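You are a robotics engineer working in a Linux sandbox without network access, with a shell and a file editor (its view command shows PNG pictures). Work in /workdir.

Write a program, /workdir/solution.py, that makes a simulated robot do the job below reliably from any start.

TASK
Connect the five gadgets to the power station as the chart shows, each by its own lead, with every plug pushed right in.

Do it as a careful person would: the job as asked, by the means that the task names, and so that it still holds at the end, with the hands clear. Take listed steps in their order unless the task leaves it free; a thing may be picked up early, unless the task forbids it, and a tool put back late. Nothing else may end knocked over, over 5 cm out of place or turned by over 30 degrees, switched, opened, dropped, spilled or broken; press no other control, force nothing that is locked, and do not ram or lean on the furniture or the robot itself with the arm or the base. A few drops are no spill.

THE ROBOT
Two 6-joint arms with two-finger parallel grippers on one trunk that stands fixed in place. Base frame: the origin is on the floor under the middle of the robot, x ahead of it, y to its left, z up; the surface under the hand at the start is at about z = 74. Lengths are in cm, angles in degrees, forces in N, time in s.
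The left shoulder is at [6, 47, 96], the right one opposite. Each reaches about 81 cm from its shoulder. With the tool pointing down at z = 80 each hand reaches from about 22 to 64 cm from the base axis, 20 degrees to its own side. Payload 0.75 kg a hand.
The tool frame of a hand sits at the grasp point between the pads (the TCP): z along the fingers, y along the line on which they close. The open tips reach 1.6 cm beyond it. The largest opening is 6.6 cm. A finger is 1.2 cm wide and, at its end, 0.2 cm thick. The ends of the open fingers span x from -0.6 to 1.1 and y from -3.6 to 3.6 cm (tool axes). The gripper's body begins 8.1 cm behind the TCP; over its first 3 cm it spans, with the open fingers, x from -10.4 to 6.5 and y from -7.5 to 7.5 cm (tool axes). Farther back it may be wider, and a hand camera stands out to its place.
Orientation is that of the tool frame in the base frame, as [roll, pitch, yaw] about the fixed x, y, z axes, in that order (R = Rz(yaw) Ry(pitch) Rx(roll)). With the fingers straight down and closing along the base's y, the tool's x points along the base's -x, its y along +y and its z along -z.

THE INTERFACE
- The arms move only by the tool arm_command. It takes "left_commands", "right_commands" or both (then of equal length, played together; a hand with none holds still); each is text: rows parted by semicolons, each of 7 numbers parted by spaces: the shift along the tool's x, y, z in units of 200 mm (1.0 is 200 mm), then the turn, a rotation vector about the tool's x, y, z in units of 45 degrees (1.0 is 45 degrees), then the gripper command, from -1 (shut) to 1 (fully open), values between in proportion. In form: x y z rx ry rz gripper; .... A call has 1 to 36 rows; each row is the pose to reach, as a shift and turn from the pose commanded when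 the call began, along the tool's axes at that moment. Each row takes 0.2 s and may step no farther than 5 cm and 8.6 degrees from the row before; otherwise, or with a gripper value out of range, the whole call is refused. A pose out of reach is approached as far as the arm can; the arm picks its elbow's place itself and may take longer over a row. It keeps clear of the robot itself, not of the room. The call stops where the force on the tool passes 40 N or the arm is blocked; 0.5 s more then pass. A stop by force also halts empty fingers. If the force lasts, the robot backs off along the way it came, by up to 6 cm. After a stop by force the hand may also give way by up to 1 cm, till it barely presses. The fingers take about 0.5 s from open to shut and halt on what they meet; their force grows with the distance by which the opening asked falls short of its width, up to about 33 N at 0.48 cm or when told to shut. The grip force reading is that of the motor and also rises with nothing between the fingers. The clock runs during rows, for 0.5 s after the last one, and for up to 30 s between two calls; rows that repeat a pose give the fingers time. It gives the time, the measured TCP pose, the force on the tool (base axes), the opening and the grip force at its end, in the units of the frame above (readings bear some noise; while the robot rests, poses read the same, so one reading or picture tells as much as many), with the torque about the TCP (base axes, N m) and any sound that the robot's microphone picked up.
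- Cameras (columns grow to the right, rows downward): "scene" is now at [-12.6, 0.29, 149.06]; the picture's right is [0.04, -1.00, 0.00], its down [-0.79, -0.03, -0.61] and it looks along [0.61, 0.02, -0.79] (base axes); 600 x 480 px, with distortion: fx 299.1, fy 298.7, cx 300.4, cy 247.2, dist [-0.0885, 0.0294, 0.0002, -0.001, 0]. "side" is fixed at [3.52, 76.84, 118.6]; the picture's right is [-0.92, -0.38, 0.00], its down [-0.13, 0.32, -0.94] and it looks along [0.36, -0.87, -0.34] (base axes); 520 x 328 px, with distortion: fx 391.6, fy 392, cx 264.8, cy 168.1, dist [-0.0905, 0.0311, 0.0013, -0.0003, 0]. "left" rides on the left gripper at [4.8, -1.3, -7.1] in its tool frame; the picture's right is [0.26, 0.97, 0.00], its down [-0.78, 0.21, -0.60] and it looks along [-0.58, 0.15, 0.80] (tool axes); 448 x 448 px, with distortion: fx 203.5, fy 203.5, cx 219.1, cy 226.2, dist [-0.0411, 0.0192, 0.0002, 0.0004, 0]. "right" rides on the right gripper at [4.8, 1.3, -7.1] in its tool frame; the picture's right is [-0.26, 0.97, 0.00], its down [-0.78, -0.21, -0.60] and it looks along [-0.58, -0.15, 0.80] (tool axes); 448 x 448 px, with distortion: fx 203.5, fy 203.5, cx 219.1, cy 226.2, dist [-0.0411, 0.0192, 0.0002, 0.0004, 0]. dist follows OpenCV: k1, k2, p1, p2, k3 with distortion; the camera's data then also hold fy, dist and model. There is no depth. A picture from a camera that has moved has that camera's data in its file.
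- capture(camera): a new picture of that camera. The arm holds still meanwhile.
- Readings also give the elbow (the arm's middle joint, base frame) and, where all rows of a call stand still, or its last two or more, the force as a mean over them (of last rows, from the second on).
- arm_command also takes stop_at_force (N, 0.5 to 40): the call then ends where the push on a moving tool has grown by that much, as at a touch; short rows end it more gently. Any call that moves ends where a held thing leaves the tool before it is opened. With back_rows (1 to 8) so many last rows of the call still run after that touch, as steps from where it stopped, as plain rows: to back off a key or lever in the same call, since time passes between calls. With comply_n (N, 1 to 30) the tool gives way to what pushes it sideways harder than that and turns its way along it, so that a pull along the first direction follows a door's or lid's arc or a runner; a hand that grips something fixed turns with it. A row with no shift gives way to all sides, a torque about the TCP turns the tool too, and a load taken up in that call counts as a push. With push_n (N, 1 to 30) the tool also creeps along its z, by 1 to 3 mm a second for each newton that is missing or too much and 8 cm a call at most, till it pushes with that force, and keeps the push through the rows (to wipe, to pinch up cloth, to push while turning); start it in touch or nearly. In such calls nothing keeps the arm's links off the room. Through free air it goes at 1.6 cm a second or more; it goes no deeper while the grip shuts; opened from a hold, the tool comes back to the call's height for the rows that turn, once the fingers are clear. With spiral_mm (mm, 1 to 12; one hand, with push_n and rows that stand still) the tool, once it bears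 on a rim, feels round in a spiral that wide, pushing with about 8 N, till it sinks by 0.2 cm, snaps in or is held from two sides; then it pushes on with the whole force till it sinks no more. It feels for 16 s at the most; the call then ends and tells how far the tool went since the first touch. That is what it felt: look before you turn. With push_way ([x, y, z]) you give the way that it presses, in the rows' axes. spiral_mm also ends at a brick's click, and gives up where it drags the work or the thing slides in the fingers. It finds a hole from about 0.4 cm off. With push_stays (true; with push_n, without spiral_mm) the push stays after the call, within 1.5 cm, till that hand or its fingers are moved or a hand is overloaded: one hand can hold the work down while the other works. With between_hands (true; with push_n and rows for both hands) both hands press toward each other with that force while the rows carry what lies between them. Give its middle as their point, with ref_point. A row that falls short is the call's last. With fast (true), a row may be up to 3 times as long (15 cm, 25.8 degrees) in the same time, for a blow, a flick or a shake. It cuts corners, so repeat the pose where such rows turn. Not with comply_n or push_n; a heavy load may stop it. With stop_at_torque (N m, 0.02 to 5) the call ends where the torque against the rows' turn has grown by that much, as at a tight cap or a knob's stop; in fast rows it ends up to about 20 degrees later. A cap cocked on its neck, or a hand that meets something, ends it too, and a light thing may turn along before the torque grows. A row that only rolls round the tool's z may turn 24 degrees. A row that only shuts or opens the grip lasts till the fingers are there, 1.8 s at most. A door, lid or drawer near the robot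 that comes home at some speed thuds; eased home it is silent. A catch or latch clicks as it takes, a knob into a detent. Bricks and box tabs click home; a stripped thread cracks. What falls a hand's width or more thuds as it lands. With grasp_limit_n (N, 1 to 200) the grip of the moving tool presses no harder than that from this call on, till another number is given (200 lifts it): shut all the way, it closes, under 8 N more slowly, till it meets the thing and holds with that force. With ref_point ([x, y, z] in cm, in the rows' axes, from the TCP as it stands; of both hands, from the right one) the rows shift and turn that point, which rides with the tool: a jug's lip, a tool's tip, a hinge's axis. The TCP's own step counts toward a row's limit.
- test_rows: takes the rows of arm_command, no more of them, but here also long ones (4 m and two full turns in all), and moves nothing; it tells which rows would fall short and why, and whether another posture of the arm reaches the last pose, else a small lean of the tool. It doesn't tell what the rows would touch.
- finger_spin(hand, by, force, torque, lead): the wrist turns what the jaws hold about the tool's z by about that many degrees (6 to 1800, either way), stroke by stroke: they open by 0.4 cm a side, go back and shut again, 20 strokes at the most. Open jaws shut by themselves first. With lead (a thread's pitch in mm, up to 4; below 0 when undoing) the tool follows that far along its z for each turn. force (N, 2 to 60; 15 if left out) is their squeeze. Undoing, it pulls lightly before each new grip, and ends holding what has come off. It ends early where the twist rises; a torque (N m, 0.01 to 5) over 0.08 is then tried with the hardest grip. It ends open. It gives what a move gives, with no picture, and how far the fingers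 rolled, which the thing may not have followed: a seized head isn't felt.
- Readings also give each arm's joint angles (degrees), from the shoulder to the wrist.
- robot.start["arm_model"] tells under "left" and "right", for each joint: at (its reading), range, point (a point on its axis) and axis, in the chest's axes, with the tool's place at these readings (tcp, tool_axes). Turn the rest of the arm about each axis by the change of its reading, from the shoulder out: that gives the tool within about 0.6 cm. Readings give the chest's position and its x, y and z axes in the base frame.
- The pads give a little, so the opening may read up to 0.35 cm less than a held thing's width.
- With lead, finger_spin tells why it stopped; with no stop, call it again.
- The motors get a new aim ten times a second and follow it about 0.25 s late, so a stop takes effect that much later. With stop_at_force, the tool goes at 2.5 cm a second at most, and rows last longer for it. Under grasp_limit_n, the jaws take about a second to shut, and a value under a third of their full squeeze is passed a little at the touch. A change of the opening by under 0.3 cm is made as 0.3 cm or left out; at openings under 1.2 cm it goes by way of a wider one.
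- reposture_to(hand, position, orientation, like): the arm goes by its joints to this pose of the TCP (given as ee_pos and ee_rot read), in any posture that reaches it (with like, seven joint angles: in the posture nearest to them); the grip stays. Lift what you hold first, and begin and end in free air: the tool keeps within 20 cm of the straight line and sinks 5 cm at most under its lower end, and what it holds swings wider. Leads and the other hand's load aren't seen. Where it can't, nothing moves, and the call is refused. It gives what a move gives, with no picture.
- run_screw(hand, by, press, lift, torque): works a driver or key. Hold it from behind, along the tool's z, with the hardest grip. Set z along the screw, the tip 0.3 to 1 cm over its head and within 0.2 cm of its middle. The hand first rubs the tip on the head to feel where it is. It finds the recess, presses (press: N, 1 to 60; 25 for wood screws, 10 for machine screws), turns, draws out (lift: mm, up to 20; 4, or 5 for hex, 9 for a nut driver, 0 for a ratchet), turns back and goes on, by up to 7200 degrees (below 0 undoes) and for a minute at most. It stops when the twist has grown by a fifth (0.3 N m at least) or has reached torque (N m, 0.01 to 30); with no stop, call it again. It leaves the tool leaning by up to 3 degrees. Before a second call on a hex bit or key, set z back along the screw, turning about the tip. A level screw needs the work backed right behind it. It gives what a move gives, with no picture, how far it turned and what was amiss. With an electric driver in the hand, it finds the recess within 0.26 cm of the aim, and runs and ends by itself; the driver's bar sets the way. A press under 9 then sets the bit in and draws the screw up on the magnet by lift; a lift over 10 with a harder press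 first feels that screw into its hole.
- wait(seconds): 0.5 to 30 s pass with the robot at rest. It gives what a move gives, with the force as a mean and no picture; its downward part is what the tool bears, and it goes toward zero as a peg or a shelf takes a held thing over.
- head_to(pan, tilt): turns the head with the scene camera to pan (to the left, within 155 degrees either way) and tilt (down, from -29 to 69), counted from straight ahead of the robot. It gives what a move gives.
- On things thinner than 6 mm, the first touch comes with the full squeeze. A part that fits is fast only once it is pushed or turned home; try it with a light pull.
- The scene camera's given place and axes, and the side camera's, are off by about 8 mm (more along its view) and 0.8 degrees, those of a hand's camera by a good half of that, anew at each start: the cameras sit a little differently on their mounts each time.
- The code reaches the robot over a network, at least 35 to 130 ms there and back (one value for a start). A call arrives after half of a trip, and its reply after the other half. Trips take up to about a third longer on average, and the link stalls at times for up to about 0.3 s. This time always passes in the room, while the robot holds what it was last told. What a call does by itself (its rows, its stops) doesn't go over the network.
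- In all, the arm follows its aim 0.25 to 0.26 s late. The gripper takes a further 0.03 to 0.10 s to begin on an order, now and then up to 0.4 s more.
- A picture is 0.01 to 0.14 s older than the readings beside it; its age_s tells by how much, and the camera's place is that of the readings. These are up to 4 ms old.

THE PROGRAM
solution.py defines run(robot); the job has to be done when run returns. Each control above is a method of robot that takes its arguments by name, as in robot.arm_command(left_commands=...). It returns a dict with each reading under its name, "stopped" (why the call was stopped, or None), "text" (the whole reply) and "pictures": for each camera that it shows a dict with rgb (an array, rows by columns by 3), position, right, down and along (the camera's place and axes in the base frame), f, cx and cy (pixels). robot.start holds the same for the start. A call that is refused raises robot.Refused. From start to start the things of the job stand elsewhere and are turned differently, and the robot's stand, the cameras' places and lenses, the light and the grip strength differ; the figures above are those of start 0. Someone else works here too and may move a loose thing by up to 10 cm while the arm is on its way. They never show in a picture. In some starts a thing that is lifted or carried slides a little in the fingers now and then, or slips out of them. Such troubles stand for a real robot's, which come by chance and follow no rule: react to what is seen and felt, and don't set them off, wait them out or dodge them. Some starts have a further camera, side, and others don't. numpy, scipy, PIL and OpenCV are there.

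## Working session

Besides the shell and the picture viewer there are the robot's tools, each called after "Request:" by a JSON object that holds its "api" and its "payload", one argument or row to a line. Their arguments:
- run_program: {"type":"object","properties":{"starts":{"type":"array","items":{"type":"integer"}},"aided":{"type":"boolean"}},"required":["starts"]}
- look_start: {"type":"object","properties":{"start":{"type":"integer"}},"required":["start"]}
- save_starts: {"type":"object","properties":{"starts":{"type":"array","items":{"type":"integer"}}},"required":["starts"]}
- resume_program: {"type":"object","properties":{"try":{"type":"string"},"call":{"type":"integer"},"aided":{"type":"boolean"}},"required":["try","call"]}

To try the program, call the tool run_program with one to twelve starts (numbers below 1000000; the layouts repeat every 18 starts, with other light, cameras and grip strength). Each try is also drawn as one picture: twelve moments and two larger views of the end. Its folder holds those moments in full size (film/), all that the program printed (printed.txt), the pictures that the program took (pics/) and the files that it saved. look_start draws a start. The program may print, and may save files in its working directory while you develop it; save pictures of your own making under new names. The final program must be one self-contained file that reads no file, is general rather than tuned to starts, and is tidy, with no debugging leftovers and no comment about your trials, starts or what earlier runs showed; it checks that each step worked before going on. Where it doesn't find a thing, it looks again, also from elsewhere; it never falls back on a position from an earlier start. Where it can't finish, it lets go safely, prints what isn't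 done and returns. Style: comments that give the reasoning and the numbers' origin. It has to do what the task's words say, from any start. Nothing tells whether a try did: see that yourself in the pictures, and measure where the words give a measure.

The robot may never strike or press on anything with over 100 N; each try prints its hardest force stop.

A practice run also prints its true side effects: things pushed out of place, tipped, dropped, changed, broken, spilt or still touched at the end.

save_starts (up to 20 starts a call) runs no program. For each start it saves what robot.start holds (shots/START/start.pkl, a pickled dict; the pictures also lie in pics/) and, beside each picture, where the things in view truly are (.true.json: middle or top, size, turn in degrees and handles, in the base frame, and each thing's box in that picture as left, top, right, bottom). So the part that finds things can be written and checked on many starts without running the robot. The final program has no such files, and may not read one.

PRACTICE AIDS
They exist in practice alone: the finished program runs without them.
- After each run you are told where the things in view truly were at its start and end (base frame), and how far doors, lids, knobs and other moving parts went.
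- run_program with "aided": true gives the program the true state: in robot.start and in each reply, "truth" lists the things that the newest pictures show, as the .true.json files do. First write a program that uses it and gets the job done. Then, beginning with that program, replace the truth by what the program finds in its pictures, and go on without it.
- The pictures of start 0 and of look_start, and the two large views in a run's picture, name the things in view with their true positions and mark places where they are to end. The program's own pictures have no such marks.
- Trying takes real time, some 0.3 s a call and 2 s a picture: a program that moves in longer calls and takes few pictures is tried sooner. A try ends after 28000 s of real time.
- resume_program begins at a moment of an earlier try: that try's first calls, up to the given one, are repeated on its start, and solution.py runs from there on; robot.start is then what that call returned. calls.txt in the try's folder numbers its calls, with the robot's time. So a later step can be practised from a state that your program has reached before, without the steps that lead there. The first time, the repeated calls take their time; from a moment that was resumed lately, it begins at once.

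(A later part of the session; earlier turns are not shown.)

```bash
cd /workdir; cat src/g_job.py src/h_find.py src/i_grip.py
```

```text
# ------------------------------------------------------------------- the job

EASY_SPAN = 34              # ends of a cord that lie farther apart than this pull at each other
LOOP_MARGIN = 2.5
HEAD_POSES = ((0, 50), (-12, 42), (12, 46))     # pan and tilt; the others are for a second look
MOST_STEPS, MOST_SETBACKS = 50, 6               # an untroubled job takes about 17 steps
GRIP_BEHIND = 0.25          # fingertips behind the body's middle leave its front in view


def grasp_pose(place, tilt, height=0.0, along=-GRIP_BEHIND):
    """The tool's pose with its fingertips on either side of a plug at place, and so high."""
    axes = hand_axes(tilt, heading(place))
    x, y, _ = apply(level(place), along * X) - axes @ FINGERTIP
    return pose(axes, (x, y, height - np.min(TOES @ axes[2])))


def footing(place, height=0.0):
    """The fingertips' x, y, z and yaw at a plug that lies at place."""
    return np.array([*place[:2, 3], height, heading(place)])


class Job:
    def __init__(self, robot):
        self.robot, self.kit = robot, Kit()
        self.board = None       # the board's pose in the base frame
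        self.drift = spread(0, 0)       # how far it may have slid since it was last seen
        self.head_error = None
        self.arms = [Arm(self, 'left'), Arm(self, 'right')]
        self.plugs = []
        self.room = None        # see room_map
        self.snaps = self.pops = 0      # a plug snaps as it goes home, and pops as it leaves

    def other(self, arm):
        return self.arms[arm is self.arms[0]]

    def call(self, control, **arguments):
        reply = getattr(self.robot, control)(**arguments)
        heard = ' '.join(row for row in reply['text'].splitlines() if row.startswith('heard'))
        self.snaps += heard.count('snap')
        self.pops += heard.count('pop')
        return reply

    def picture(self, camera):
        return View(self.call('capture', camera=camera)['pictures'][camera])

    def note(self, *a, **k): pass  #D

    # -- finding the board and calibrating the arms on it

    def overview(self, head_poses=HEAD_POSES):
        """A picture from the head, with its camera placed by the board's edges."""
        for arm in self.arms:
            arm.park()
        height = TABLE_Z + BOARD_THICKNESS
        for pan, tilt in head_poses:
            self.call('head_to', pan=pan, tilt=tilt)
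            view = self.picture('scene')
            found = None
            if self.board is not None:
                found = view.search(self.kit.edges, self.head_error @ self.board,
                                    spread(0.5, 0.4), 500, 1, (4, 3, 2))
            if found is None or found.share < 0.5:
                # The board may lie anywhere between the hands' reaches of 22 and 64 cm.
                found = view.search(self.kit.edges, at(41, 0, height),
                                    spread((7, 8, 0.6), (0.7, 0.7, 6)), 40000, 6)
            self.note('overview', found.agreeing, found.visible)
            if found.share > 0.4:
                break
        else:
            raise Setback('the board with the station is not to be seen')
        view.camera = inv(found.pose) @ view.given
        seen = level(found.pose if self.board is None else inv(self.head_error) @ found.pose, height)
        if self.board is None:
            self.board, self.head_error = seen, found.pose @ inv(seen)
        elif norm(step_to(self.board, seen) * (1, 1, 0, 0, 0, 30)) > 0.7:
            self.note('board moved', step_to(self.board, seen))
            self.board, self.drift = seen, spread((0.3, 0.3, 0), (0, 0, 0.5))
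        for housing in self.kit.housings:
            self.follow(view, housing)
        return view

    def follow(self, view, housing):
        """Finds a housing anew if it has left its place, as it does when its lead is pulled."""
        there = view.fit(housing.edges, housing.pose, spread((0.15, 0.15, 0.05), 0.3))
        self.note('housing', housing.name, there.agreeing, there.visible)
        if there.share < 0.55:
            found = view.search(housing.edges, housing.pose, spread((3, 1.5, 0.05), (0.3, 0.3, 8)))
            if found.share > there.share + 0.2:
                housing.pose = level(found.pose)
                self.note('housing moved', housing.name, housing.pose[:2, 3], heading(housing.pose))

    def measure_camera(self, view, shift, degrees, far_off=True):
        """Finds a hand camera's pose from the board; the errors turn about the wrist."""
        cov = spread(shift, degrees, lever=-apply(view.tool, WRIST))
        found = (view.search if far_off else view.fit)(self.kit.edges, np.eye(4), cov)
        view.measured = inv(found.pose) @ view.camera
        return found

    def calibrate(self, arm):
        """The readings are 2 to 6 degrees off, and a socket allows 0.1 cm; the camera, which
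        sees both the fingers and the housings, closes that gap."""
        self.other(arm).park()
        for x, y in ((-9, 22), (-4, 16), (-12, 28)):
            arm.move(pose(hand_axes(0), (x, y * arm.sign, 11)), opening=FULL_OPENING, pace=4)
            pair = [arm.look()]
            arm.set_opening(4.3)
            if arm.fit_mount(pair + [arm.look()]):
                break
        else:
            raise Setback(f'the {arm.side} camera does not show its fingers clearly')
        views, good = [], []
        # x, y, z, tilt and yaw: high up at first, then spread over where the hand will work.
        for x, y, z, tilt, yaw in ((-5, 22, 14, 12, 0), (-4, 10, 11, 22, -8), (-2, 3, 7, 30, 0),
                                   (-8, 14, 7, 25, 25), (2, 19, 5.5, 15, 0), (1, 29, 6, 20, -12),
                                   (-6, 26, 9, 28, -30), (-1, 9, 6, 16, 0)):
            target = pose(hand_axes(tilt, yaw * arm.sign), (x, y * arm.sign, z))
            arm.move(arm.within_reach(target), opening=FULL_OPENING)
            view = arm.look()
            views.append(view)
            found = self.measure_camera(view, *((0.4, 1.2) if len(good) > 1 else (0.8, 3.0)))
            if found.share > 0.4 and found.agreeing > 50:
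                good.append(view)
                arm.fit_errors(good)
        good = []
        for view in views:      # once more, now that the guesses are close
            arm.place_view(view)
            if self.measure_camera(view, 0.2, 0.6, far_off=False).share > 0.4:
                good.append(view)
        if len(good) < 4 or np.sum(arm.fit_errors(good) < 5) < 4:
            raise Setback(f'the {arm.side} arm could not be calibrated')
        for view in good:
            arm.place_view(view)
            view.camera = view.measured
        return good

    def look(self, arm):
        """A hand picture, used first to follow the board, which creeps under hard pushes."""
        view = arm.look()
        self.hide_plugged(view)
        self.drift = self.drift + spread((0.02, 0.02, 0), (0, 0, 0.02))
        cov = self.drift + spread(0.06, 0.25, lever=-view.camera[:3, 3])
        if self.drift[0, 0] > 0.15 ** 2:
            found = view.search(self.kit.edges, np.eye(4), cov, 1000, 2, (5, 3, 2))
        else:
            found = view.fit(self.kit.edges, np.eye(4), cov)
        self.note('board', found.agreeing, found.visible, step_to(np.eye(4), found.pose) * (1, 1, 1, 57, 57, 57))
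        if found.agreeing > 40 and found.share > 0.35:
            gain = self.drift @ np.linalg.inv(cov)
            step = gain @ step_to(np.eye(4), found.pose)
            self.board = self.board @ moved(np.eye(4), step * (1, 1, 0, 0, 0, 1))
            self.drift = self.drift - gain @ (cov - found.cov) @ gain.T
        elif found.visible > 100 and found.share < 0.2:
            raise Setback('the board is not where it was')
        arm.place_view(view)
        return view

    def hide_plugged(self, view):
        for plug in self.plugs:
            if plug.state != 'loose':
                plug.hide_in(view, plug.home, 3)


    # -- finding plugs

    def survey(self):
        """Rough places of the loose plugs from the head. Returns all likely ones by colour."""
        view = self.overview()
        to_camera = inv(view.camera)
        trunk = box_corners(np.array([TRUNK_SHADOW - 10, 0, self.board[2, 3]]), (20, 100, 0))
        view.hide(apply(to_camera @ inv(self.board), trunk), 0)
        for arm in self.arms:
            view.hide(apply(to_camera @ arm.tool(), np.vstack([PALM, box_corners(Z, (2, 8, 2))])), 4)
        self.room = room_map(view, self.kit)
        self.hide_plugged(view)
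        colours, places = Colours(view, self.kit), {}
        for colour in LEADS:
            loose = [p for p in self.plugs if p.colour == colour and p.state == 'loose']
            if not loose:
                continue
            patches = spot_plugs(colours, colour, [p.kind for p in loose], (-5, 0), 45)
            places[colour] = [p[0].pose[:2, 3] for p in patches if p[0].score > 0.35]
            for plug, sighting in match(loose, patches, 0.45, 0.3):
                if plug.pose is None or norm((sighting.pose - plug.pose)[:2, 3]) > 1.5:
                    plug.pose = sighting.pose
        self.note('survey', view=view)
        return places

    def look_at(self, place):
        """Holds the fingertips of the arm that reaches best 7 cm over a place, and looks."""
        over = at(min(place[0], 2), place[1], 0)

        def trouble(choice):
            arm, target = choice
            return max(norm(arm.to_shoulder(apply(target, WRIST))), LONGEST_REACH - 3) + arm.parked / 2

        arm, target = min(((arm, grasp_pose(over, tilt, 7, 0)) for tilt in (15, 25)
                           for arm in self.arms), key=trouble)
        self.travel(arm, arm.within_reach(target), opening=FULL_OPENING)
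        return self.look(arm)

    def spot(self, view, plug, middle, half):
        """Looks for the plug around middle, noting its mate too if that shows."""
        self.hide_plugged(view)
        colours = Colours(view, self.kit)
        ends = [p for p in (plug, plug.mate) if p.state == 'loose']
        patches = spot_plugs(colours, plug.colour, [p.kind for p in ends], middle, half)
        for patch in patches: self.note('patch', [(s.kind, round(float(s.score), 2)) for s in patch], patch[0].pose[:3, 3], heading(patch[0].pose))  #D
        # A plug in the open scores 0.8 or more; one that cords hide in part scores less.
        found = dict(match(ends, patches, max(0.6 - 0.07 * plug.setbacks, 0.45), 0.15))
        for end, sighting in found.items():
            if end is plug or sighting.score > 0.7:
                end.pose = sighting.pose
        self.note('spot', view=view, plug=plug)
        return colours if plug in found else None

    def find(self, plug):
        """Looks where the plug was, then where the head sees its colour, then everywhere."""
        def places():
            if plug.pose is not None:
                yield plug.pose[:2, 3]
            yield from self.survey()[plug.colour]
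            yield from itertools.product((0, -11), (30, 15, 0, -15, -30))

        looked = []
        for place in places():
            while all(norm(np.subtract(place, p)) > 3 for p in looked):
                looked.append(place)
                if self.spot(self.look_at(place), plug, place, 10):
                    if norm(plug.pose[:2, 3] - place) <= 3:
                        return
                    place = plug.pose[:2, 3]    # from aside, a raised cord can pass for a plug
        plug.pose = None
        raise Setback(f'the {plug.name} is not to be seen')

    # -- taking and leaving a plug

    def travel(self, arm, target, **how):
        """Up, across and down, keeping short of the housings."""
        self.other(arm).park()
        way = [arm.raised(T) for T in ([target] if arm.parked else [arm.tool(), target])]
        if len(way) == 2 and abs(way[0][1, 3] - way[1][1, 3]) > 4:
            way[1:1] = [at(min(2 - T[0, 3], 0), 0, 0) @ T for T in way]
        yaws = [np.degrees(np.arctan2(-T[0, 1], T[1, 1])) for T in (arm.tool(), target)]
        if abs(yaws[0] - yaws[1]) > 150:        # the last joint must turn by way of its middle
            middle = len(way) // 2
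            way.insert(middle, arm.within_reach(pose(hand_axes(0, np.mean(yaws)), way[middle][:3, 3])))
        arm.move(*way, target, **how)

    def hover(self, arm, plug, tilt):
        """Looks at the plug from just above it. Returns the cords that lie near it."""
        before = plug.pose
        self.travel(arm, grasp_pose(plug.pose, tilt, 4.5), opening=FULL_OPENING)
        colours = self.spot(self.look(arm), plug, plug.pose[:2, 3], 3)
        if not colours or abs(heading(inv(level(before)) @ level(plug.pose))) > 25:
            raise Setback(f'the {plug.name} no longer lies as it did')
        cords = cords_near(colours, plug)
        self.note('cords', plug.name, int(np.sum(np.all(np.abs(cords) < (1.2, plug.width / 2 + 0.9), 1))), distance(np.outer([-2.4, -1.2, 0, 1.2, 2.2], (1, 0)), cords))
        return cords

    def grip(self, arm, plug, tilt, along=-GRIP_BEHIND):
        """Takes the plug by its sides, level and with its underside even with the fingertips.

        A picture can tell neither its pitch nor its height well enough, and its cord may
        hold it tilted. So it is first held lightly, and pressed flat as the fingers slide down.
        """
        arm.move(grasp_pose(plug.pose, tilt, 3, along), opening=plug.width + 1.2)
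        arm.nudge(grasp_pose(plug.pose, tilt, 2, along))
        view = arm.look()
        found = view.fit(plug.edges(), plug.pose, lying_spread(plug.pose, 0.15, 3))
        self.note('low', found.agreeing, found.visible, step_to(plug.pose, found.pose) * (1, 1, 1, 57, 57, 57), view=view, plug=plug)
        if found.share < 0.25:
            raise Setback(f'the {plug.name} no longer lies as it did')
        plug.pose = found.pose
        for height in (1.3, 0.7, 0.25):
            arm.nudge(grasp_pose(plug.pose, tilt, height, along))
        above = arm.toe_height()  #D
        arm.set_opening(0, grasp_limit_n=3)
        light = arm.gap  #D
        floor = arm.touch_down()
        arm.set_opening(0, grasp_limit_n=200)
        self.note('grip', above, floor, arm.toe_height(), light, arm.gap)
        tool = arm.tool()
        middle = apply(tool, apply(inv(tool), plug.pose[:3, 3]) * (1, 0, 1))
        ahead = unit(np.cross(tool[:3, 1], Z))
        lies = pose(np.c_[ahead, tool[:3, 1], np.cross(ahead, tool[:3, 1])],
                    (*middle[:2], floor + plug.height / 2))
        # The pads read 0.1 cm less than they hold.
        if plug.kind != 'barrel' and abs(arm.gap + 0.1 - plug.height) < 0.1:
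            self.tip_over(arm, plug, tilt)
            raise Setback(f'the {plug.name} stood on its edge')
        if abs(arm.gap - plug.held_gap) > 0.08:
            raise Setback(f'the fingers closed to {arm.gap:.2f} cm on the {plug.name}')
        arm.plug, arm.held = plug, inv(tool) @ lies

    def tip_over(self, arm, plug, tilt):
        """Lets go of a plug with the hand rolled by 40 degrees; it topples from 32 on.

        This is done well short of the housings, and the other way if its cord turns it back.
        """
        place = level(plug.pose)
        place[0, 3] = min(place[0, 3], -5)
        lean = np.sign(place[:3, 1] @ arm.to_shoulder(place[:3, 3])) * (-1) ** plug.tipped
        plug.tipped += 1
        axes = about(place[:3, 0], -40 * lean) @ hand_axes(min(tilt, 15), heading(place))
        target = arm.within_reach(pose(axes, place[:3, 3] + 1.5 * Z - axes @ FINGERTIP))
        self.travel(arm, at(0, 0, 2) @ target, pace=2)
        arm.reach(target)
        arm.set_opening(2.4)
        arm.shift(by(*-5 * axes[:, 2]), pace=1)

    def pick(self, arm, plug, tilt):
        self.hover(arm, plug, tilt)
        self.grip(arm, plug, tilt)
        arm.shift(by(0, 0, 3), pace=1.5)
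        self.see_held(arm, arm.look(), 0.2)

    def see_held(self, arm, view, along, with_nose=True):
        """Refines the held plug's place along the fingers, and makes sure it has not slid."""
        plug = arm.plug
        if abs(arm.gap - plug.held_gap) > 0.15:
            raise Setback(f'the {plug.name} slipped in the fingers')
        guess = view.tool @ arm.held
        arm.hide_fingers(view, [-arm.sign])     # the other finger is behind the plug
        rear = box_corners(np.array([-1.9, 0, -0.2]), (1.4, plug.width, plug.height - 0.4))
        view.hide(apply(inv(view.camera) @ guess, rear), 4, 0)
        model, axes = plug.edges(with_nose), guess[:3, :3]
        found = view.fit(model, guess, spread((along, 0.03, 0.01), (0.3, 0.3, 0.6), axes=axes))
        arm.held = inv(view.tool) @ found.pose
        # Left free, the fit of a plug that sits well wanders by two pixels or gains few edges.
        free = view.search(model, found.pose, spread((0.4, 0.03, 0.3), (0.5, 8, 0.6), axes=axes),
                           2000, 3, (4, 3, 2))
        ends = [view.pixels(apply(f.pose, [plug.tip, -plug.tip])) for f in (found, free)]
        self.note('held', found.agreeing, free.agreeing, found.visible, np.abs(ends[0] - ends[1]).max(), step_to(guess, found.pose) * (1, 1, 1, 57, 57, 57), view=view, plug=plug, held=arm.held)
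        if np.abs(ends[0] - ends[1]).max() > 4 and free.agreeing >= found.agreeing + 9:
            arm.held = inv(view.tool) @ free.pose
            return False
        return True

    def put_down(self, arm, place):
        def tool_for(height):
            return level(place, height + arm.plug.height / 2) @ inv(arm.held)

        self.travel(arm, tool_for(2.5), pace=2)
        for height in (1, 0.15):
            arm.nudge(tool_for(height))
        self.release(arm)

    def release(self, arm):
        plug = arm.plug
        plug.pose = arm.tool() @ arm.held
        arm.plug = arm.held = None
        arm.set_opening(plug.width + 1.3)
        arm.shift(by(-0.5, 0, 5), pace=2)
```

```bash
cd /workdir; cat src/j_insert.py src/k_plan.py hooks/rec.py hooks/main.py; diff <(cat sol.py hooks/rec.py hooks/main.py) solution.py && echo same
```

```text
    # -- plugging in

    def see_socket(self, view, plug, socket, cov, far_off=False):
        """Improves a socket's pose and its covariance by a hand's picture."""
        self.hide_plugged(view)
        cov = cov + spread((0.025, 0.025, 0.005), 0.15, lever=socket[:3, 3] - view.camera[:3, 3])
        found = (view.search if far_off else view.fit)(plug.socket_edges, socket, cov)
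        self.note('socket', found.agreeing, found.visible, step_to(plug.socket, found.pose) * (1, 1, 1, 57, 57, 57), np.sqrt(np.diag(found.cov)[:3]), view=view, plug=plug, socket=found.pose)
        if found.share < 0.3 and found.visible > 20:
            raise Setback(f'the {plug.housing.name} is not where it was')
        return found.pose, found.cov

    def visit_socket(self, arm, plug, tilt):
        """Holds the open hand over the socket and finds it. Returns the picture too."""
        self.travel(arm, grasp_pose(plug.socket, tilt, plug.socket[2, 3] + 3, -3), opening=FULL_OPENING)
        view = self.look(arm)
        cov = self.drift + spread(0.22, (0.3, 0.3, 1))
        return view, self.see_socket(view, plug, plug.socket, cov, True)[0]

    def feel_socket(self, arm, plug, tilt):
        """The socket's pose, with its height taken from touching the board in front of it.

        Looking down at 45 degrees, the camera can hardly tell lower from farther.
        """
        _, socket = self.visit_socket(arm, plug, tilt)
        spots = [level(socket) @ at(x, y, 0) for y in (0, 1, -1, 2.5, -2.5) for x in (-2.5, -4, -6)]
        spot = spots[np.argmax(np.minimum(self.room(np.array(spots)[:, :2, 3]), 1.6))]
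        arm.move(grasp_pose(spot, tilt, 5, 0), grasp_pose(spot, tilt, 2.5, 0), opening=1.3)
        for height in (1.3, 0.5):
            arm.nudge(grasp_pose(spot, tilt, height, 0))
        height = arm.touch_down() + plug.socket[2, 3]
        self.note('floor', spot[:2, 3] - socket[:2, 3], height - plug.socket[2, 3], height - socket[2, 3])
        arm.shift(by(0, 0, 5), pace=2)
        # If the two disagree by a cord's thickness, the fingers were on a cord.
        return level(socket, height if height < socket[2, 3] + 0.35 else socket[2, 3])

    @staticmethod
    def facing(arm, socket, short, up=0.0):
        """The tool's pose with the plug's tip so far short of a socket and above its axis."""
        return level(socket, socket[2, 3] + up) @ at(-short - arm.plug.tip[0], 0, 0) @ inv(arm.held)

    def approach(self, arm, socket):
        """Brings the plug up to the socket, looking at both. Returns the socket's pose."""
        plug, height = arm.plug, socket[2, 3]
        self.travel(arm, self.facing(arm, socket, 6.5, 3), pace=2)
        arm.move(self.facing(arm, socket, 5.5, 1.2))
        cov = spread((0.15, 0.15, 0.03), (0.3, 0.3, 0.7))
        for short in (4.2, 2.8, 1.6):
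            arm.reach(self.facing(arm, socket, short))
            view = arm.look()
            plug.hide_in(view, view.tool @ arm.held)
            socket, cov = self.see_socket(view, plug, socket, cov)
            # Taking it anew is surer than trusting the picture for how it now sits.
            if not self.see_held(arm, view, 0.02, short > 3) and plug.setbacks < 3:
                raise Setback(f'the {plug.name} slid in the fingers')
        return level(socket, height)

    def line_up(self, arm, socket):
        """Brings the plug's tip to the socket's mouth, always moving forward, so that no joint
        has slack to take up when the push begins."""
        for _ in range(3):
            arm.reach(self.facing(arm, socket, 1.2), 0.12)
            for short in (0.9, 0.65, 0.4, 0.15):
                # Steps that go only part of the way sideways average out the motors' scatter.
                arm.nudge(self.facing(arm, socket, short), np.array([1, .7, .7, .7, .7, .7]))
            if np.all(np.abs(step_to(arm.tool(), self.facing(arm, socket, 0))[1:3]) < 0.1):
                break

    def push(self, arm, socket):
        """Feeds the nose in gently, then presses it home. Returns how far it got."""
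        plug, snaps, way = arm.plug, self.snaps, socket[:3, 0]

        def tip():
            return apply(inv(socket) @ arm.tool() @ arm.held, plug.tip)

        def lead(force):
            return arm.give(arm.held[:3, 3], force * way)

        def follow(command, gone):
            back_in_line = step_to(arm.tool(), self.facing(arm, socket, -tip()[0]))
            return arm.stepped(command, by(*gone * way) + 0.5 * back_in_line)

        depth = tip()[0] + 0.15
        arm.shift(by(*0.25 * way))
        pressing, steady = 0, arm.command
        for force in (2, 4, 6) + (8,) * 12:
            gone, depth = tip()[0] - depth, tip()[0]
            self.note('push', pressing, tip(), step_to(arm.tool(), self.facing(arm, socket, 0))[3:] * 57)
            if (force == pressing and gone < 0.2) or norm(tip()[1:]) > 0.4 or self.snaps > snaps:
                break
            steady = arm.stepped(follow(steady, max(gone, 0)), lead(force - pressing))
            pressing = force
            arm.send([steady], rest=3)
        first = depth
        for force in (15, 18, 21, 24, 27, 30, 33):
            missed = force > 18 and depth < min(first + 0.06, 0.3)
            if self.snaps > snaps or missed or norm(tip()[1:]) > 0.4 or depth > first + 1.6:
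                break
            peak = arm.stepped(steady, lead(force - pressing))
            if not arm.send([peak] * 3 + [steady], pace=4.9, rest=1) and self.snaps == snaps:
                arm.send([steady])
            gone, depth = tip()[0] - depth, tip()[0]
            self.note('push', force, tip(), step_to(arm.tool(), self.facing(arm, socket, 0))[3:] * 57)
            steady = follow(steady, gone)
        self.drift = self.drift + spread((0.2, 0.1, 0), (0, 0, 0.2))
        arm.send([arm.stepped(steady, -lead(pressing))], rest=2)
        result = 'home' if self.snaps > snaps else 'missed' if missed or depth < 0.3 else 'stuck'
        self.note('result', plug.name, result, view=arm.look(), plug=plug, held=arm.held)
        return result

    def insert(self, arm, socket):
        plug = arm.plug
        socket = self.approach(arm, socket)
        # A nose that is a little low rides up into the socket; one that is high wedges.
        for aside, up in ((0, -0.06), (0, 0.08), (0, -0.2), (0.14, -0.06), (-0.14, -0.06)):
            aim = socket @ at(0, aside, up)
            self.line_up(arm, aim)
            self.note('aim', plug.name, aside, up, socket[:3, 3], arm.gap, view=(v := arm.look()), plug=plug, held=arm.held)
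            result = self.push(arm, aim)
            if result == 'stuck':       # in a slack grip, the socket sets the plug straight
                arm.set_opening(0, grasp_limit_n=1)
                arm.set_opening(0, grasp_limit_n=200)
                result = self.push(arm, aim)
            if result == 'home':
                plug.state = 'home'
                return self.release(arm)
            for _ in range(3):
                arm.shift(by(*-0.55 * socket[:3, 0]))
            if result == 'stuck':
                break
        raise Setback(f'the {plug.name} did not go into its socket')

    def inspect(self, plug):
        """Looks at a plug that should be in, and pushes it back if it has worked out a little."""
        strains = np.array([self.strain_inserting(arm, plug) for arm in self.arms])
        side, tilt = np.unravel_index(np.argmin(strains), strains.shape)
        arm, tilt = self.arms[side], TILTS[tilt]
        view, socket = self.visit_socket(arm, plug, tilt)
        arm.place_view(view)
        home = socket @ at(-BODY_LENGTH / 2, 0, 0)
        found = view.search(plug.edges(False), home, spread((0.4, 0.03, 0.02), 1, axes=home[:3, :3]),
                            500, 3, (4, 3, 2))
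        out = -(inv(home) @ found.pose)[0, 3]
        plug.pose = found.pose
        self.note('inspect', plug.name, found.agreeing, found.visible, out, view=view, plug=plug, socket=socket)
        if found.share < 0.3:
            plug.state, plug.pose = 'loose', None
        elif out > 0.35:
            underside = found.pose[2, 3] - plug.height / 2
            arm.move(grasp_pose(found.pose, tilt, underside + 2.5), opening=plug.width + 1)
            for over in (1.3, 0):
                arm.reach(grasp_pose(found.pose, tilt, underside + over), 0.1)
            arm.set_opening(0)
            arm.plug, arm.held = plug, inv(arm.tool()) @ found.pose
            if self.push(arm, socket) != 'home':
                plug.state = 'loose'
                arm.shift(by(*-2 * socket[:3, 0]), pace=0.5)
                raise Setback(f'the {plug.name} did not go back into its socket')
            self.release(arm)
    # -- choosing arms, places and the order

    def strain_at(self, arm, plug):
        """The arm's strain at the lying plug with each of TILTS."""
        clear = [self.kit.clear_of(grasp_pose(plug.pose, tilt), 3) for tilt in TILTS]
        return np.where(clear, arm.strain(footing(plug.pose)), np.inf)

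    def strain_inserting(self, arm, plug):
        """The same at its socket. Under 12 degrees, the hand's body would near the housings."""
        height = plug.home[2, 3] - plug.height / 2
        return np.where(TILTS < 12, np.inf, arm.strain(footing(plug.home, height)))

    def carry(self, plug, wished_y=None, loops=()):
        """Lays the plug on a free place, near wished_y and outside the loops, from which an
        arm can take it to its socket."""
        places = np.array(list(itertools.product(np.arange(-15, 3.1), np.arange(-32, 32.1, 0.5),
                                                 [0], range(-45, 46, 15))), float)
        ahead = np.c_[np.cos(np.radians(places[:, 3])), np.sin(np.radians(places[:, 3]))]
        spines = places[:, None, :2] + SPINE[:, None] * ahead[:, None]
        room = self.room(spines).min(1)
        for course in loops:
            noses, index = np.unique(np.round(2 * spines[:, -1]) / 2, axis=0, return_inverse=True)
            room = np.minimum(room, outside(course, noses)[index.ravel()] - LOOP_MARGIN)
        cost = (np.maximum(3 - room, 0) ** 2 + np.maximum(6 - room, 0) / 3 + np.abs(places[:, 3]) / 40
                + np.linalg.norm(places[:, :2] - plug.pose[:2, 3], axis=1) / 40)
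        if wished_y is not None:
            cost += np.abs(places[:, 1] - wished_y) / 5
        away = spines[:, 0] - tail(plug.mate.place)
        cost += np.maximum(np.linalg.norm(away, axis=1) - EASY_SPAN + 4, 0)
        # Once let go, a plug may swing to point away from its mate, by some 40 degrees.
        swung = np.c_[places[:, :3], 40 * np.sign(away[:, 1])]
        taking = [(np.maximum(arm.strain(places, 1.0), arm.strain(swung))
                   + self.strain_inserting(arm, plug)).min(1) for arm in self.arms]
        cost += np.minimum(np.min(taking, 0), 30)
        giving = np.array([arm.strain(places) + self.strain_at(arm, plug) for arm in self.arms])
        total = cost[:, None] + giving / 2
        side, k, tilt = np.unravel_index(np.argmin(total), total.shape)
        if not np.isfinite(total[side, k, tilt]):
            raise Setback(f'the {plug.name} is out of reach')
        arm, (x, y, _, yaw) = self.arms[side], places[k]
        self.note('carry', plug.name, arm.side, TILTS[tilt], places[k], 'room', room[k], 'cost', total[side, k, tilt])
        self.pick(arm, plug, TILTS[tilt])
        self.put_down(arm, pose(about(Z, yaw), (x, y, 0)))

    def connect(self, plug):
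        """Plugs it in, or lays it where the arm that reaches its socket better can take it."""
        inserting = np.array([self.strain_inserting(arm, plug) for arm in self.arms])
        total = inserting + [self.strain_at(arm, plug) for arm in self.arms]
        side, tilt = np.unravel_index(np.argmin(total), total.shape)
        if total[side, tilt] > inserting.min() + 2.5 + 1.5 * plug.carried:
            plug.carried += 1
            return self.carry(plug)
        self.note('direct', plug.name, self.arms[side].side, TILTS[tilt], total[side, tilt])
        arm, tilt = self.arms[side], TILTS[tilt]
        socket = self.feel_socket(arm, plug, tilt)
        self.pick(arm, plug, tilt)
        self.insert(arm, socket)

    def under(self, course, plug):
        """The loose plugs of other leads over which the plug's cord would lie on that course."""
        return [p for p in self.plugs if p.colour != plug.colour and p.state == 'loose'
                and p.pose is not None and outside(course, [p.pose[:2, 3]])[0] < 1.2]

    def next_step(self, waiting):
        """Chooses a plug and what to do with it.

        A plug that is carried out of another lead's loop hooks that cord and pulls it out of
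        its socket. So a loop's place is cleared first, and the lead goes first whose loop
        would shut in the fewest plugs that belong outside it.
        """
        def loop(plug):
            return cord_course(plug.home, plug.mate.home)

        def shut_in(plug):
            return [p for p in self.under(loop(plug), plug) if outside(loop(plug), [tail(p.home)])[0] > 0]

        def lead_on(plug):
            """How far its socket is on its own side of its mate; below 0 the cord has to cross."""
            mate = plug.mate.place[1, 3]
            return (plug.socket[1, 3] - mate) * np.sign(plug.pose[1, 3] - mate)

        def span(plug):
            return norm(tail(plug.home) - tail(plug.mate.place))

        first = min(waiting, key=lambda p: (len(shut_in(p)), p.mate.state == 'loose', -p.carried))
        in_the_way = [p for p in shut_in(first) + self.under(loop(first), first) if p in waiting]
        for plug in in_the_way[:1]:
            if lead_on(plug) > 0 and span(plug) < EASY_SPAN and not self.under(cord_course(plug.home, plug.mate.place), plug):
                return plug, self.connect
            loops = [loop(p) for p in waiting if p.colour != plug.colour]
            towards = plug.pose[1, 3] + np.clip(plug.socket[1, 3] - plug.pose[1, 3], -4, 4)
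            return plug, lambda p: self.carry(p, towards, loops)
        ends = [p for p in (first, first.mate) if p in waiting]
        plug = min(ends, key=lambda p: (0, span(p)) if lead_on(p) > 0 else (1, lead_on(p)))
        if len(ends) == 2 and span(plug) > EASY_SPAN:     # it would drag its mate along
            beyond = plug.mate.socket[1, 3] + 6 * np.sign(plug.socket[1, 3] - plug.mate.socket[1, 3])
            return plug, lambda p: self.carry(p, beyond)
        return plug, self.connect

    def let_go(self, arm):
        """After a setback: lays back what the arm still holds, and takes the hand away."""
        if arm.plug and abs(arm.gap - arm.plug.held_gap) < 0.5:
            with contextlib.suppress(Setback):
                self.put_down(arm, arm.plug.pose)
        arm.plug = arm.held = None
        if arm.opening == 0:
            arm.set_opening(3, grasp_limit_n=200)
        arm.park()

    def prepare(self):
        for pan, tilt in HEAD_POSES:
            view = self.overview([(pan, tilt), *HEAD_POSES])
            chart = read_chart(view)
            self.note('chart', chart and ' '.join(a[0] + b[0] for a, b in chart), view=view)
            if chart:
                break
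        else:
            raise Setback('the chart could not be read')
        for arm in self.arms:
            self.calibrate(arm)
        for port, (colour, name) in enumerate(chart, 1):
            gadget = next(g for g in self.kit.gadgets if g.name == name)
            ends = Plug(colour, self.kit.station, port), Plug(colour, gadget)
            ends[0].mate, ends[1].mate = ends[::-1]
            self.plugs += ends

    def work(self):
        """Goes on step by step, each from a fresh look, until every plug is seen to be in."""
        for _ in range(MOST_STEPS):
            self.checkpoint()  #D
            plug = None
            try:
                if not self.plugs:
                    self.prepare()
                waiting = [p for p in self.plugs if p.state == 'loose' and p.setbacks < MOST_SETBACKS]
                unchecked = [p for p in self.plugs if p.state == 'home' and not p.checked]
                if not waiting and not unchecked:
                    return
                self.survey()
                if self.pops or not waiting:
                    for plug in unchecked:
                        self.inspect(plug)
                        plug.checked = True
                    self.pops = 0
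                    continue
                for plug in waiting:
                    if plug.pose is None:
                        self.find(plug)
                for other in self.plugs:
                    other.checked = False
                plug, action = self.next_step(waiting)
                self.find(plug)
                action(plug)
            except (Setback, self.robot.Refused) as setback:
                print(f'Setback: {setback}.')
                self.note('Setback', setback)
                if plug:
                    plug.setbacks += 1
                for arm in self.arms:
                    self.let_go(arm)

# ---- development hooks
import pickle, time
np.set_printoptions(precision=2,suppress=True,linewidth=170)
class Rec:
    def __init__(s,robot): s.r=robot; s.start=robot.start; s.truth={}; s.fresh={}; s.n=0; s.t=0; s.Refused=robot.Refused; s.take(robot.start)
    def take(s,o):
        if 'truth' in o: s.fresh={t['name']:t for t in o['truth']}; s.truth.update(s.fresh)
        s.t=o.get('time',s.t)
    def __getattr__(s,k):
        f=getattr(s.r,k)
        def g(**kw):
            o=f(**kw); s.n+=1
            if k=='capture': s.take(o)
            s.t=o.get('time',s.t)
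            if o.get('stopped'): print(f'[{s.n}] STOP',o['stopped'][:90],file=LOGF)
            for l in o['text'].split('\n'):
                if 'heard' in l or 'out of reach' in l: print(f'[{s.n}]',l[:170],file=LOGF)
                if 'heard' in l and 'snap' not in l: print(f'  [{s.n}]',l[:100])
            return o
        return g
VIEWS=[];SEQ=[]
def truth_board(job):
    if 'charging board' not in job.robot.truth: return job.board
    b=job.robot.truth['charging board']; return pose(about(Z,(b['yaw']+180)%180-90),(*b['centre'][:2],74.9))
def truth_in_board(job,name,fresh=True):
    t=(job.robot.fresh if fresh else job.robot.truth).get(name)
    if t is None: return None
    T=inv(truth_board(job))@pose(about(Z,t['yaw']+90),t['centre']); return T,t
def keep(job,view,tag,**kw):
    d=dict(view.__dict__); d.pop('log',None); d['hidden']=np.packbits(d['hidden'])
    VIEWS.append(dict(tag=tag,n=job.robot.n,view=d,truth=dict(job.robot.fresh),tboard=truth_board(job) if job.robot.truth else None,**kw))
def dump(job):
    pickle.dump((VIEWS,[(a.errors,a.mount) for a in job.arms]),open('views.pkl','wb'))
LOGF=open('log.txt','w')
def note(self,*a,view=None,plug=None,**kw):
    a=[np.round(x,2) if isinstance(x,(float,np.floating)) else x for x in a]
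    if view is not None:
        arm=[x for x in self.arms if not x.parked]
        keep(self,view,a[0],plug=plug and plug.name,kind=plug and plug.kind,mount=arm[0].mount if arm else None,side=arm[0].side if arm else None,board=self.board,ppose=plug and plug.pose,seated=[(p.colour,p.kind,p.housing.name,p.port) for p in self.plugs if p.state!='loose'],**kw)
        r=plug and self.robot.truth and truth_in_board(self,plug.name)
        if r and a[0] in('spot','low') and plug.pose is not None: a+=['err',(plug.pose-r[0])[:3,3],round((heading(plug.pose)-heading(r[0])+90)%180-90),r[1]['tilt'],r[1]['foot_top_z']]
        if r and 'held' in kw: T=view.tool@kw['held']; a+=['err',(T-r[0])[:3,3],round(np.degrees(np.arccos(T[2,0]))-r[1]['tilt'],1)]
        if a[0]=='survey':
            a+=[' | '.join(f"{p.name[:2]}{p.kind[0]} {p.pose[0,3]:.0f},{p.pose[1,3]:.0f} {heading(p.pose):.0f}" for p in self.plugs if p.state=='loose' and p.pose is not None)]
            if self.robot.truth: a+=['B',truth_board(self)[:2,3],round(heading(truth_board(self)))]
    print(f'[{self.robot.n}]',*a,file=LOGF,flush=True)
    if a[0] in ('board moved','housing moved','slide') or (a[0]=='result' and a[2]!='home'): print(f'[{self.robot.n}]',*a[:3])
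    if a[0] in('direct','carry'): SEQ.append(a[1][0]+a[1].split()[1][0]+('' if a[0]=='direct' else '~'))
Job.note=note

CK={}
def state(job):
    g=lambda o,ks:{k:getattr(o,k) for k in ks}
    return dict(job=g(job,('board','drift','head_error','snaps','pops')),arms=[g(a,('sag','errors','mount','given_mount','command','opening','parked','model','chest','shoulder','held'))|{'plug':a.plug and a.plug.name} for a in job.arms],
      housings=[h.pose for h in job.kit.housings],plugs=[{k:v for k,v in p.__dict__.items() if k not in('housing','mate')}|{'housing':p.housing.name} for p in job.plugs])
def checkpoint(job,**kw):
    CK[job.robot.n]=pickle.dumps(state(job)|kw); pickle.dump(CK,open('ck.pkl','wb')); print(f'[{job.robot.n}] CK',kw,file=LOGF,flush=True)
def restore(robot):
    st=pickle.loads(RESUME[1]); robot.start['arm_model']={s:a['model'] for s,a in zip(('left','right'),st['arms'])}
    o=robot.wait(seconds=0.5)
    for k in o:
        if k!='pictures': robot.start[k]=o[k]
    fake=dict(right=(1,0,0),down=(0,1,0),along=(0,0,1),position=(0,0,0)); robot.start['pictures']=dict(left=fake,right=fake)
    job=Job(Rec(robot)); job.robot.n=RESUME[0]+1; job.__dict__.update(st['job']); H={h.name:h for h in job.kit.housings}
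    for h,p in zip(job.kit.housings,st['housings']): h.pose=p
    for d in st['plugs']:
        p=Plug(d['colour'],H[d['housing']],d['port']); p.__dict__.update({k:v for k,v in d.items() if k!='housing'}); job.plugs.append(p)
    for p in job.plugs: p.mate=[q for q in job.plugs if q.colour==p.colour and q is not p][0]
    for a,d in zip(job.arms,st['arms']):
        a.__dict__.update(d); a.plug=([p for p in job.plugs if p.name==d['plug']] or [None])[0]
    return job,st
Job.checkpoint=checkpoint
RESUME=None

def run(robot):
    t0=time.time()
    job=restore(robot)[0] if RESUME else Job(Rec(robot))
    try:
        job.work()
        for arm in job.arms: arm.park()
    finally:
        dump(job); print(*SEQ); print('real',round(time.time()-t0),'sim',job.robot.t,'calls',job.robot.n,'home',sum(p.state=='home' for p in job.plugs))
same
```

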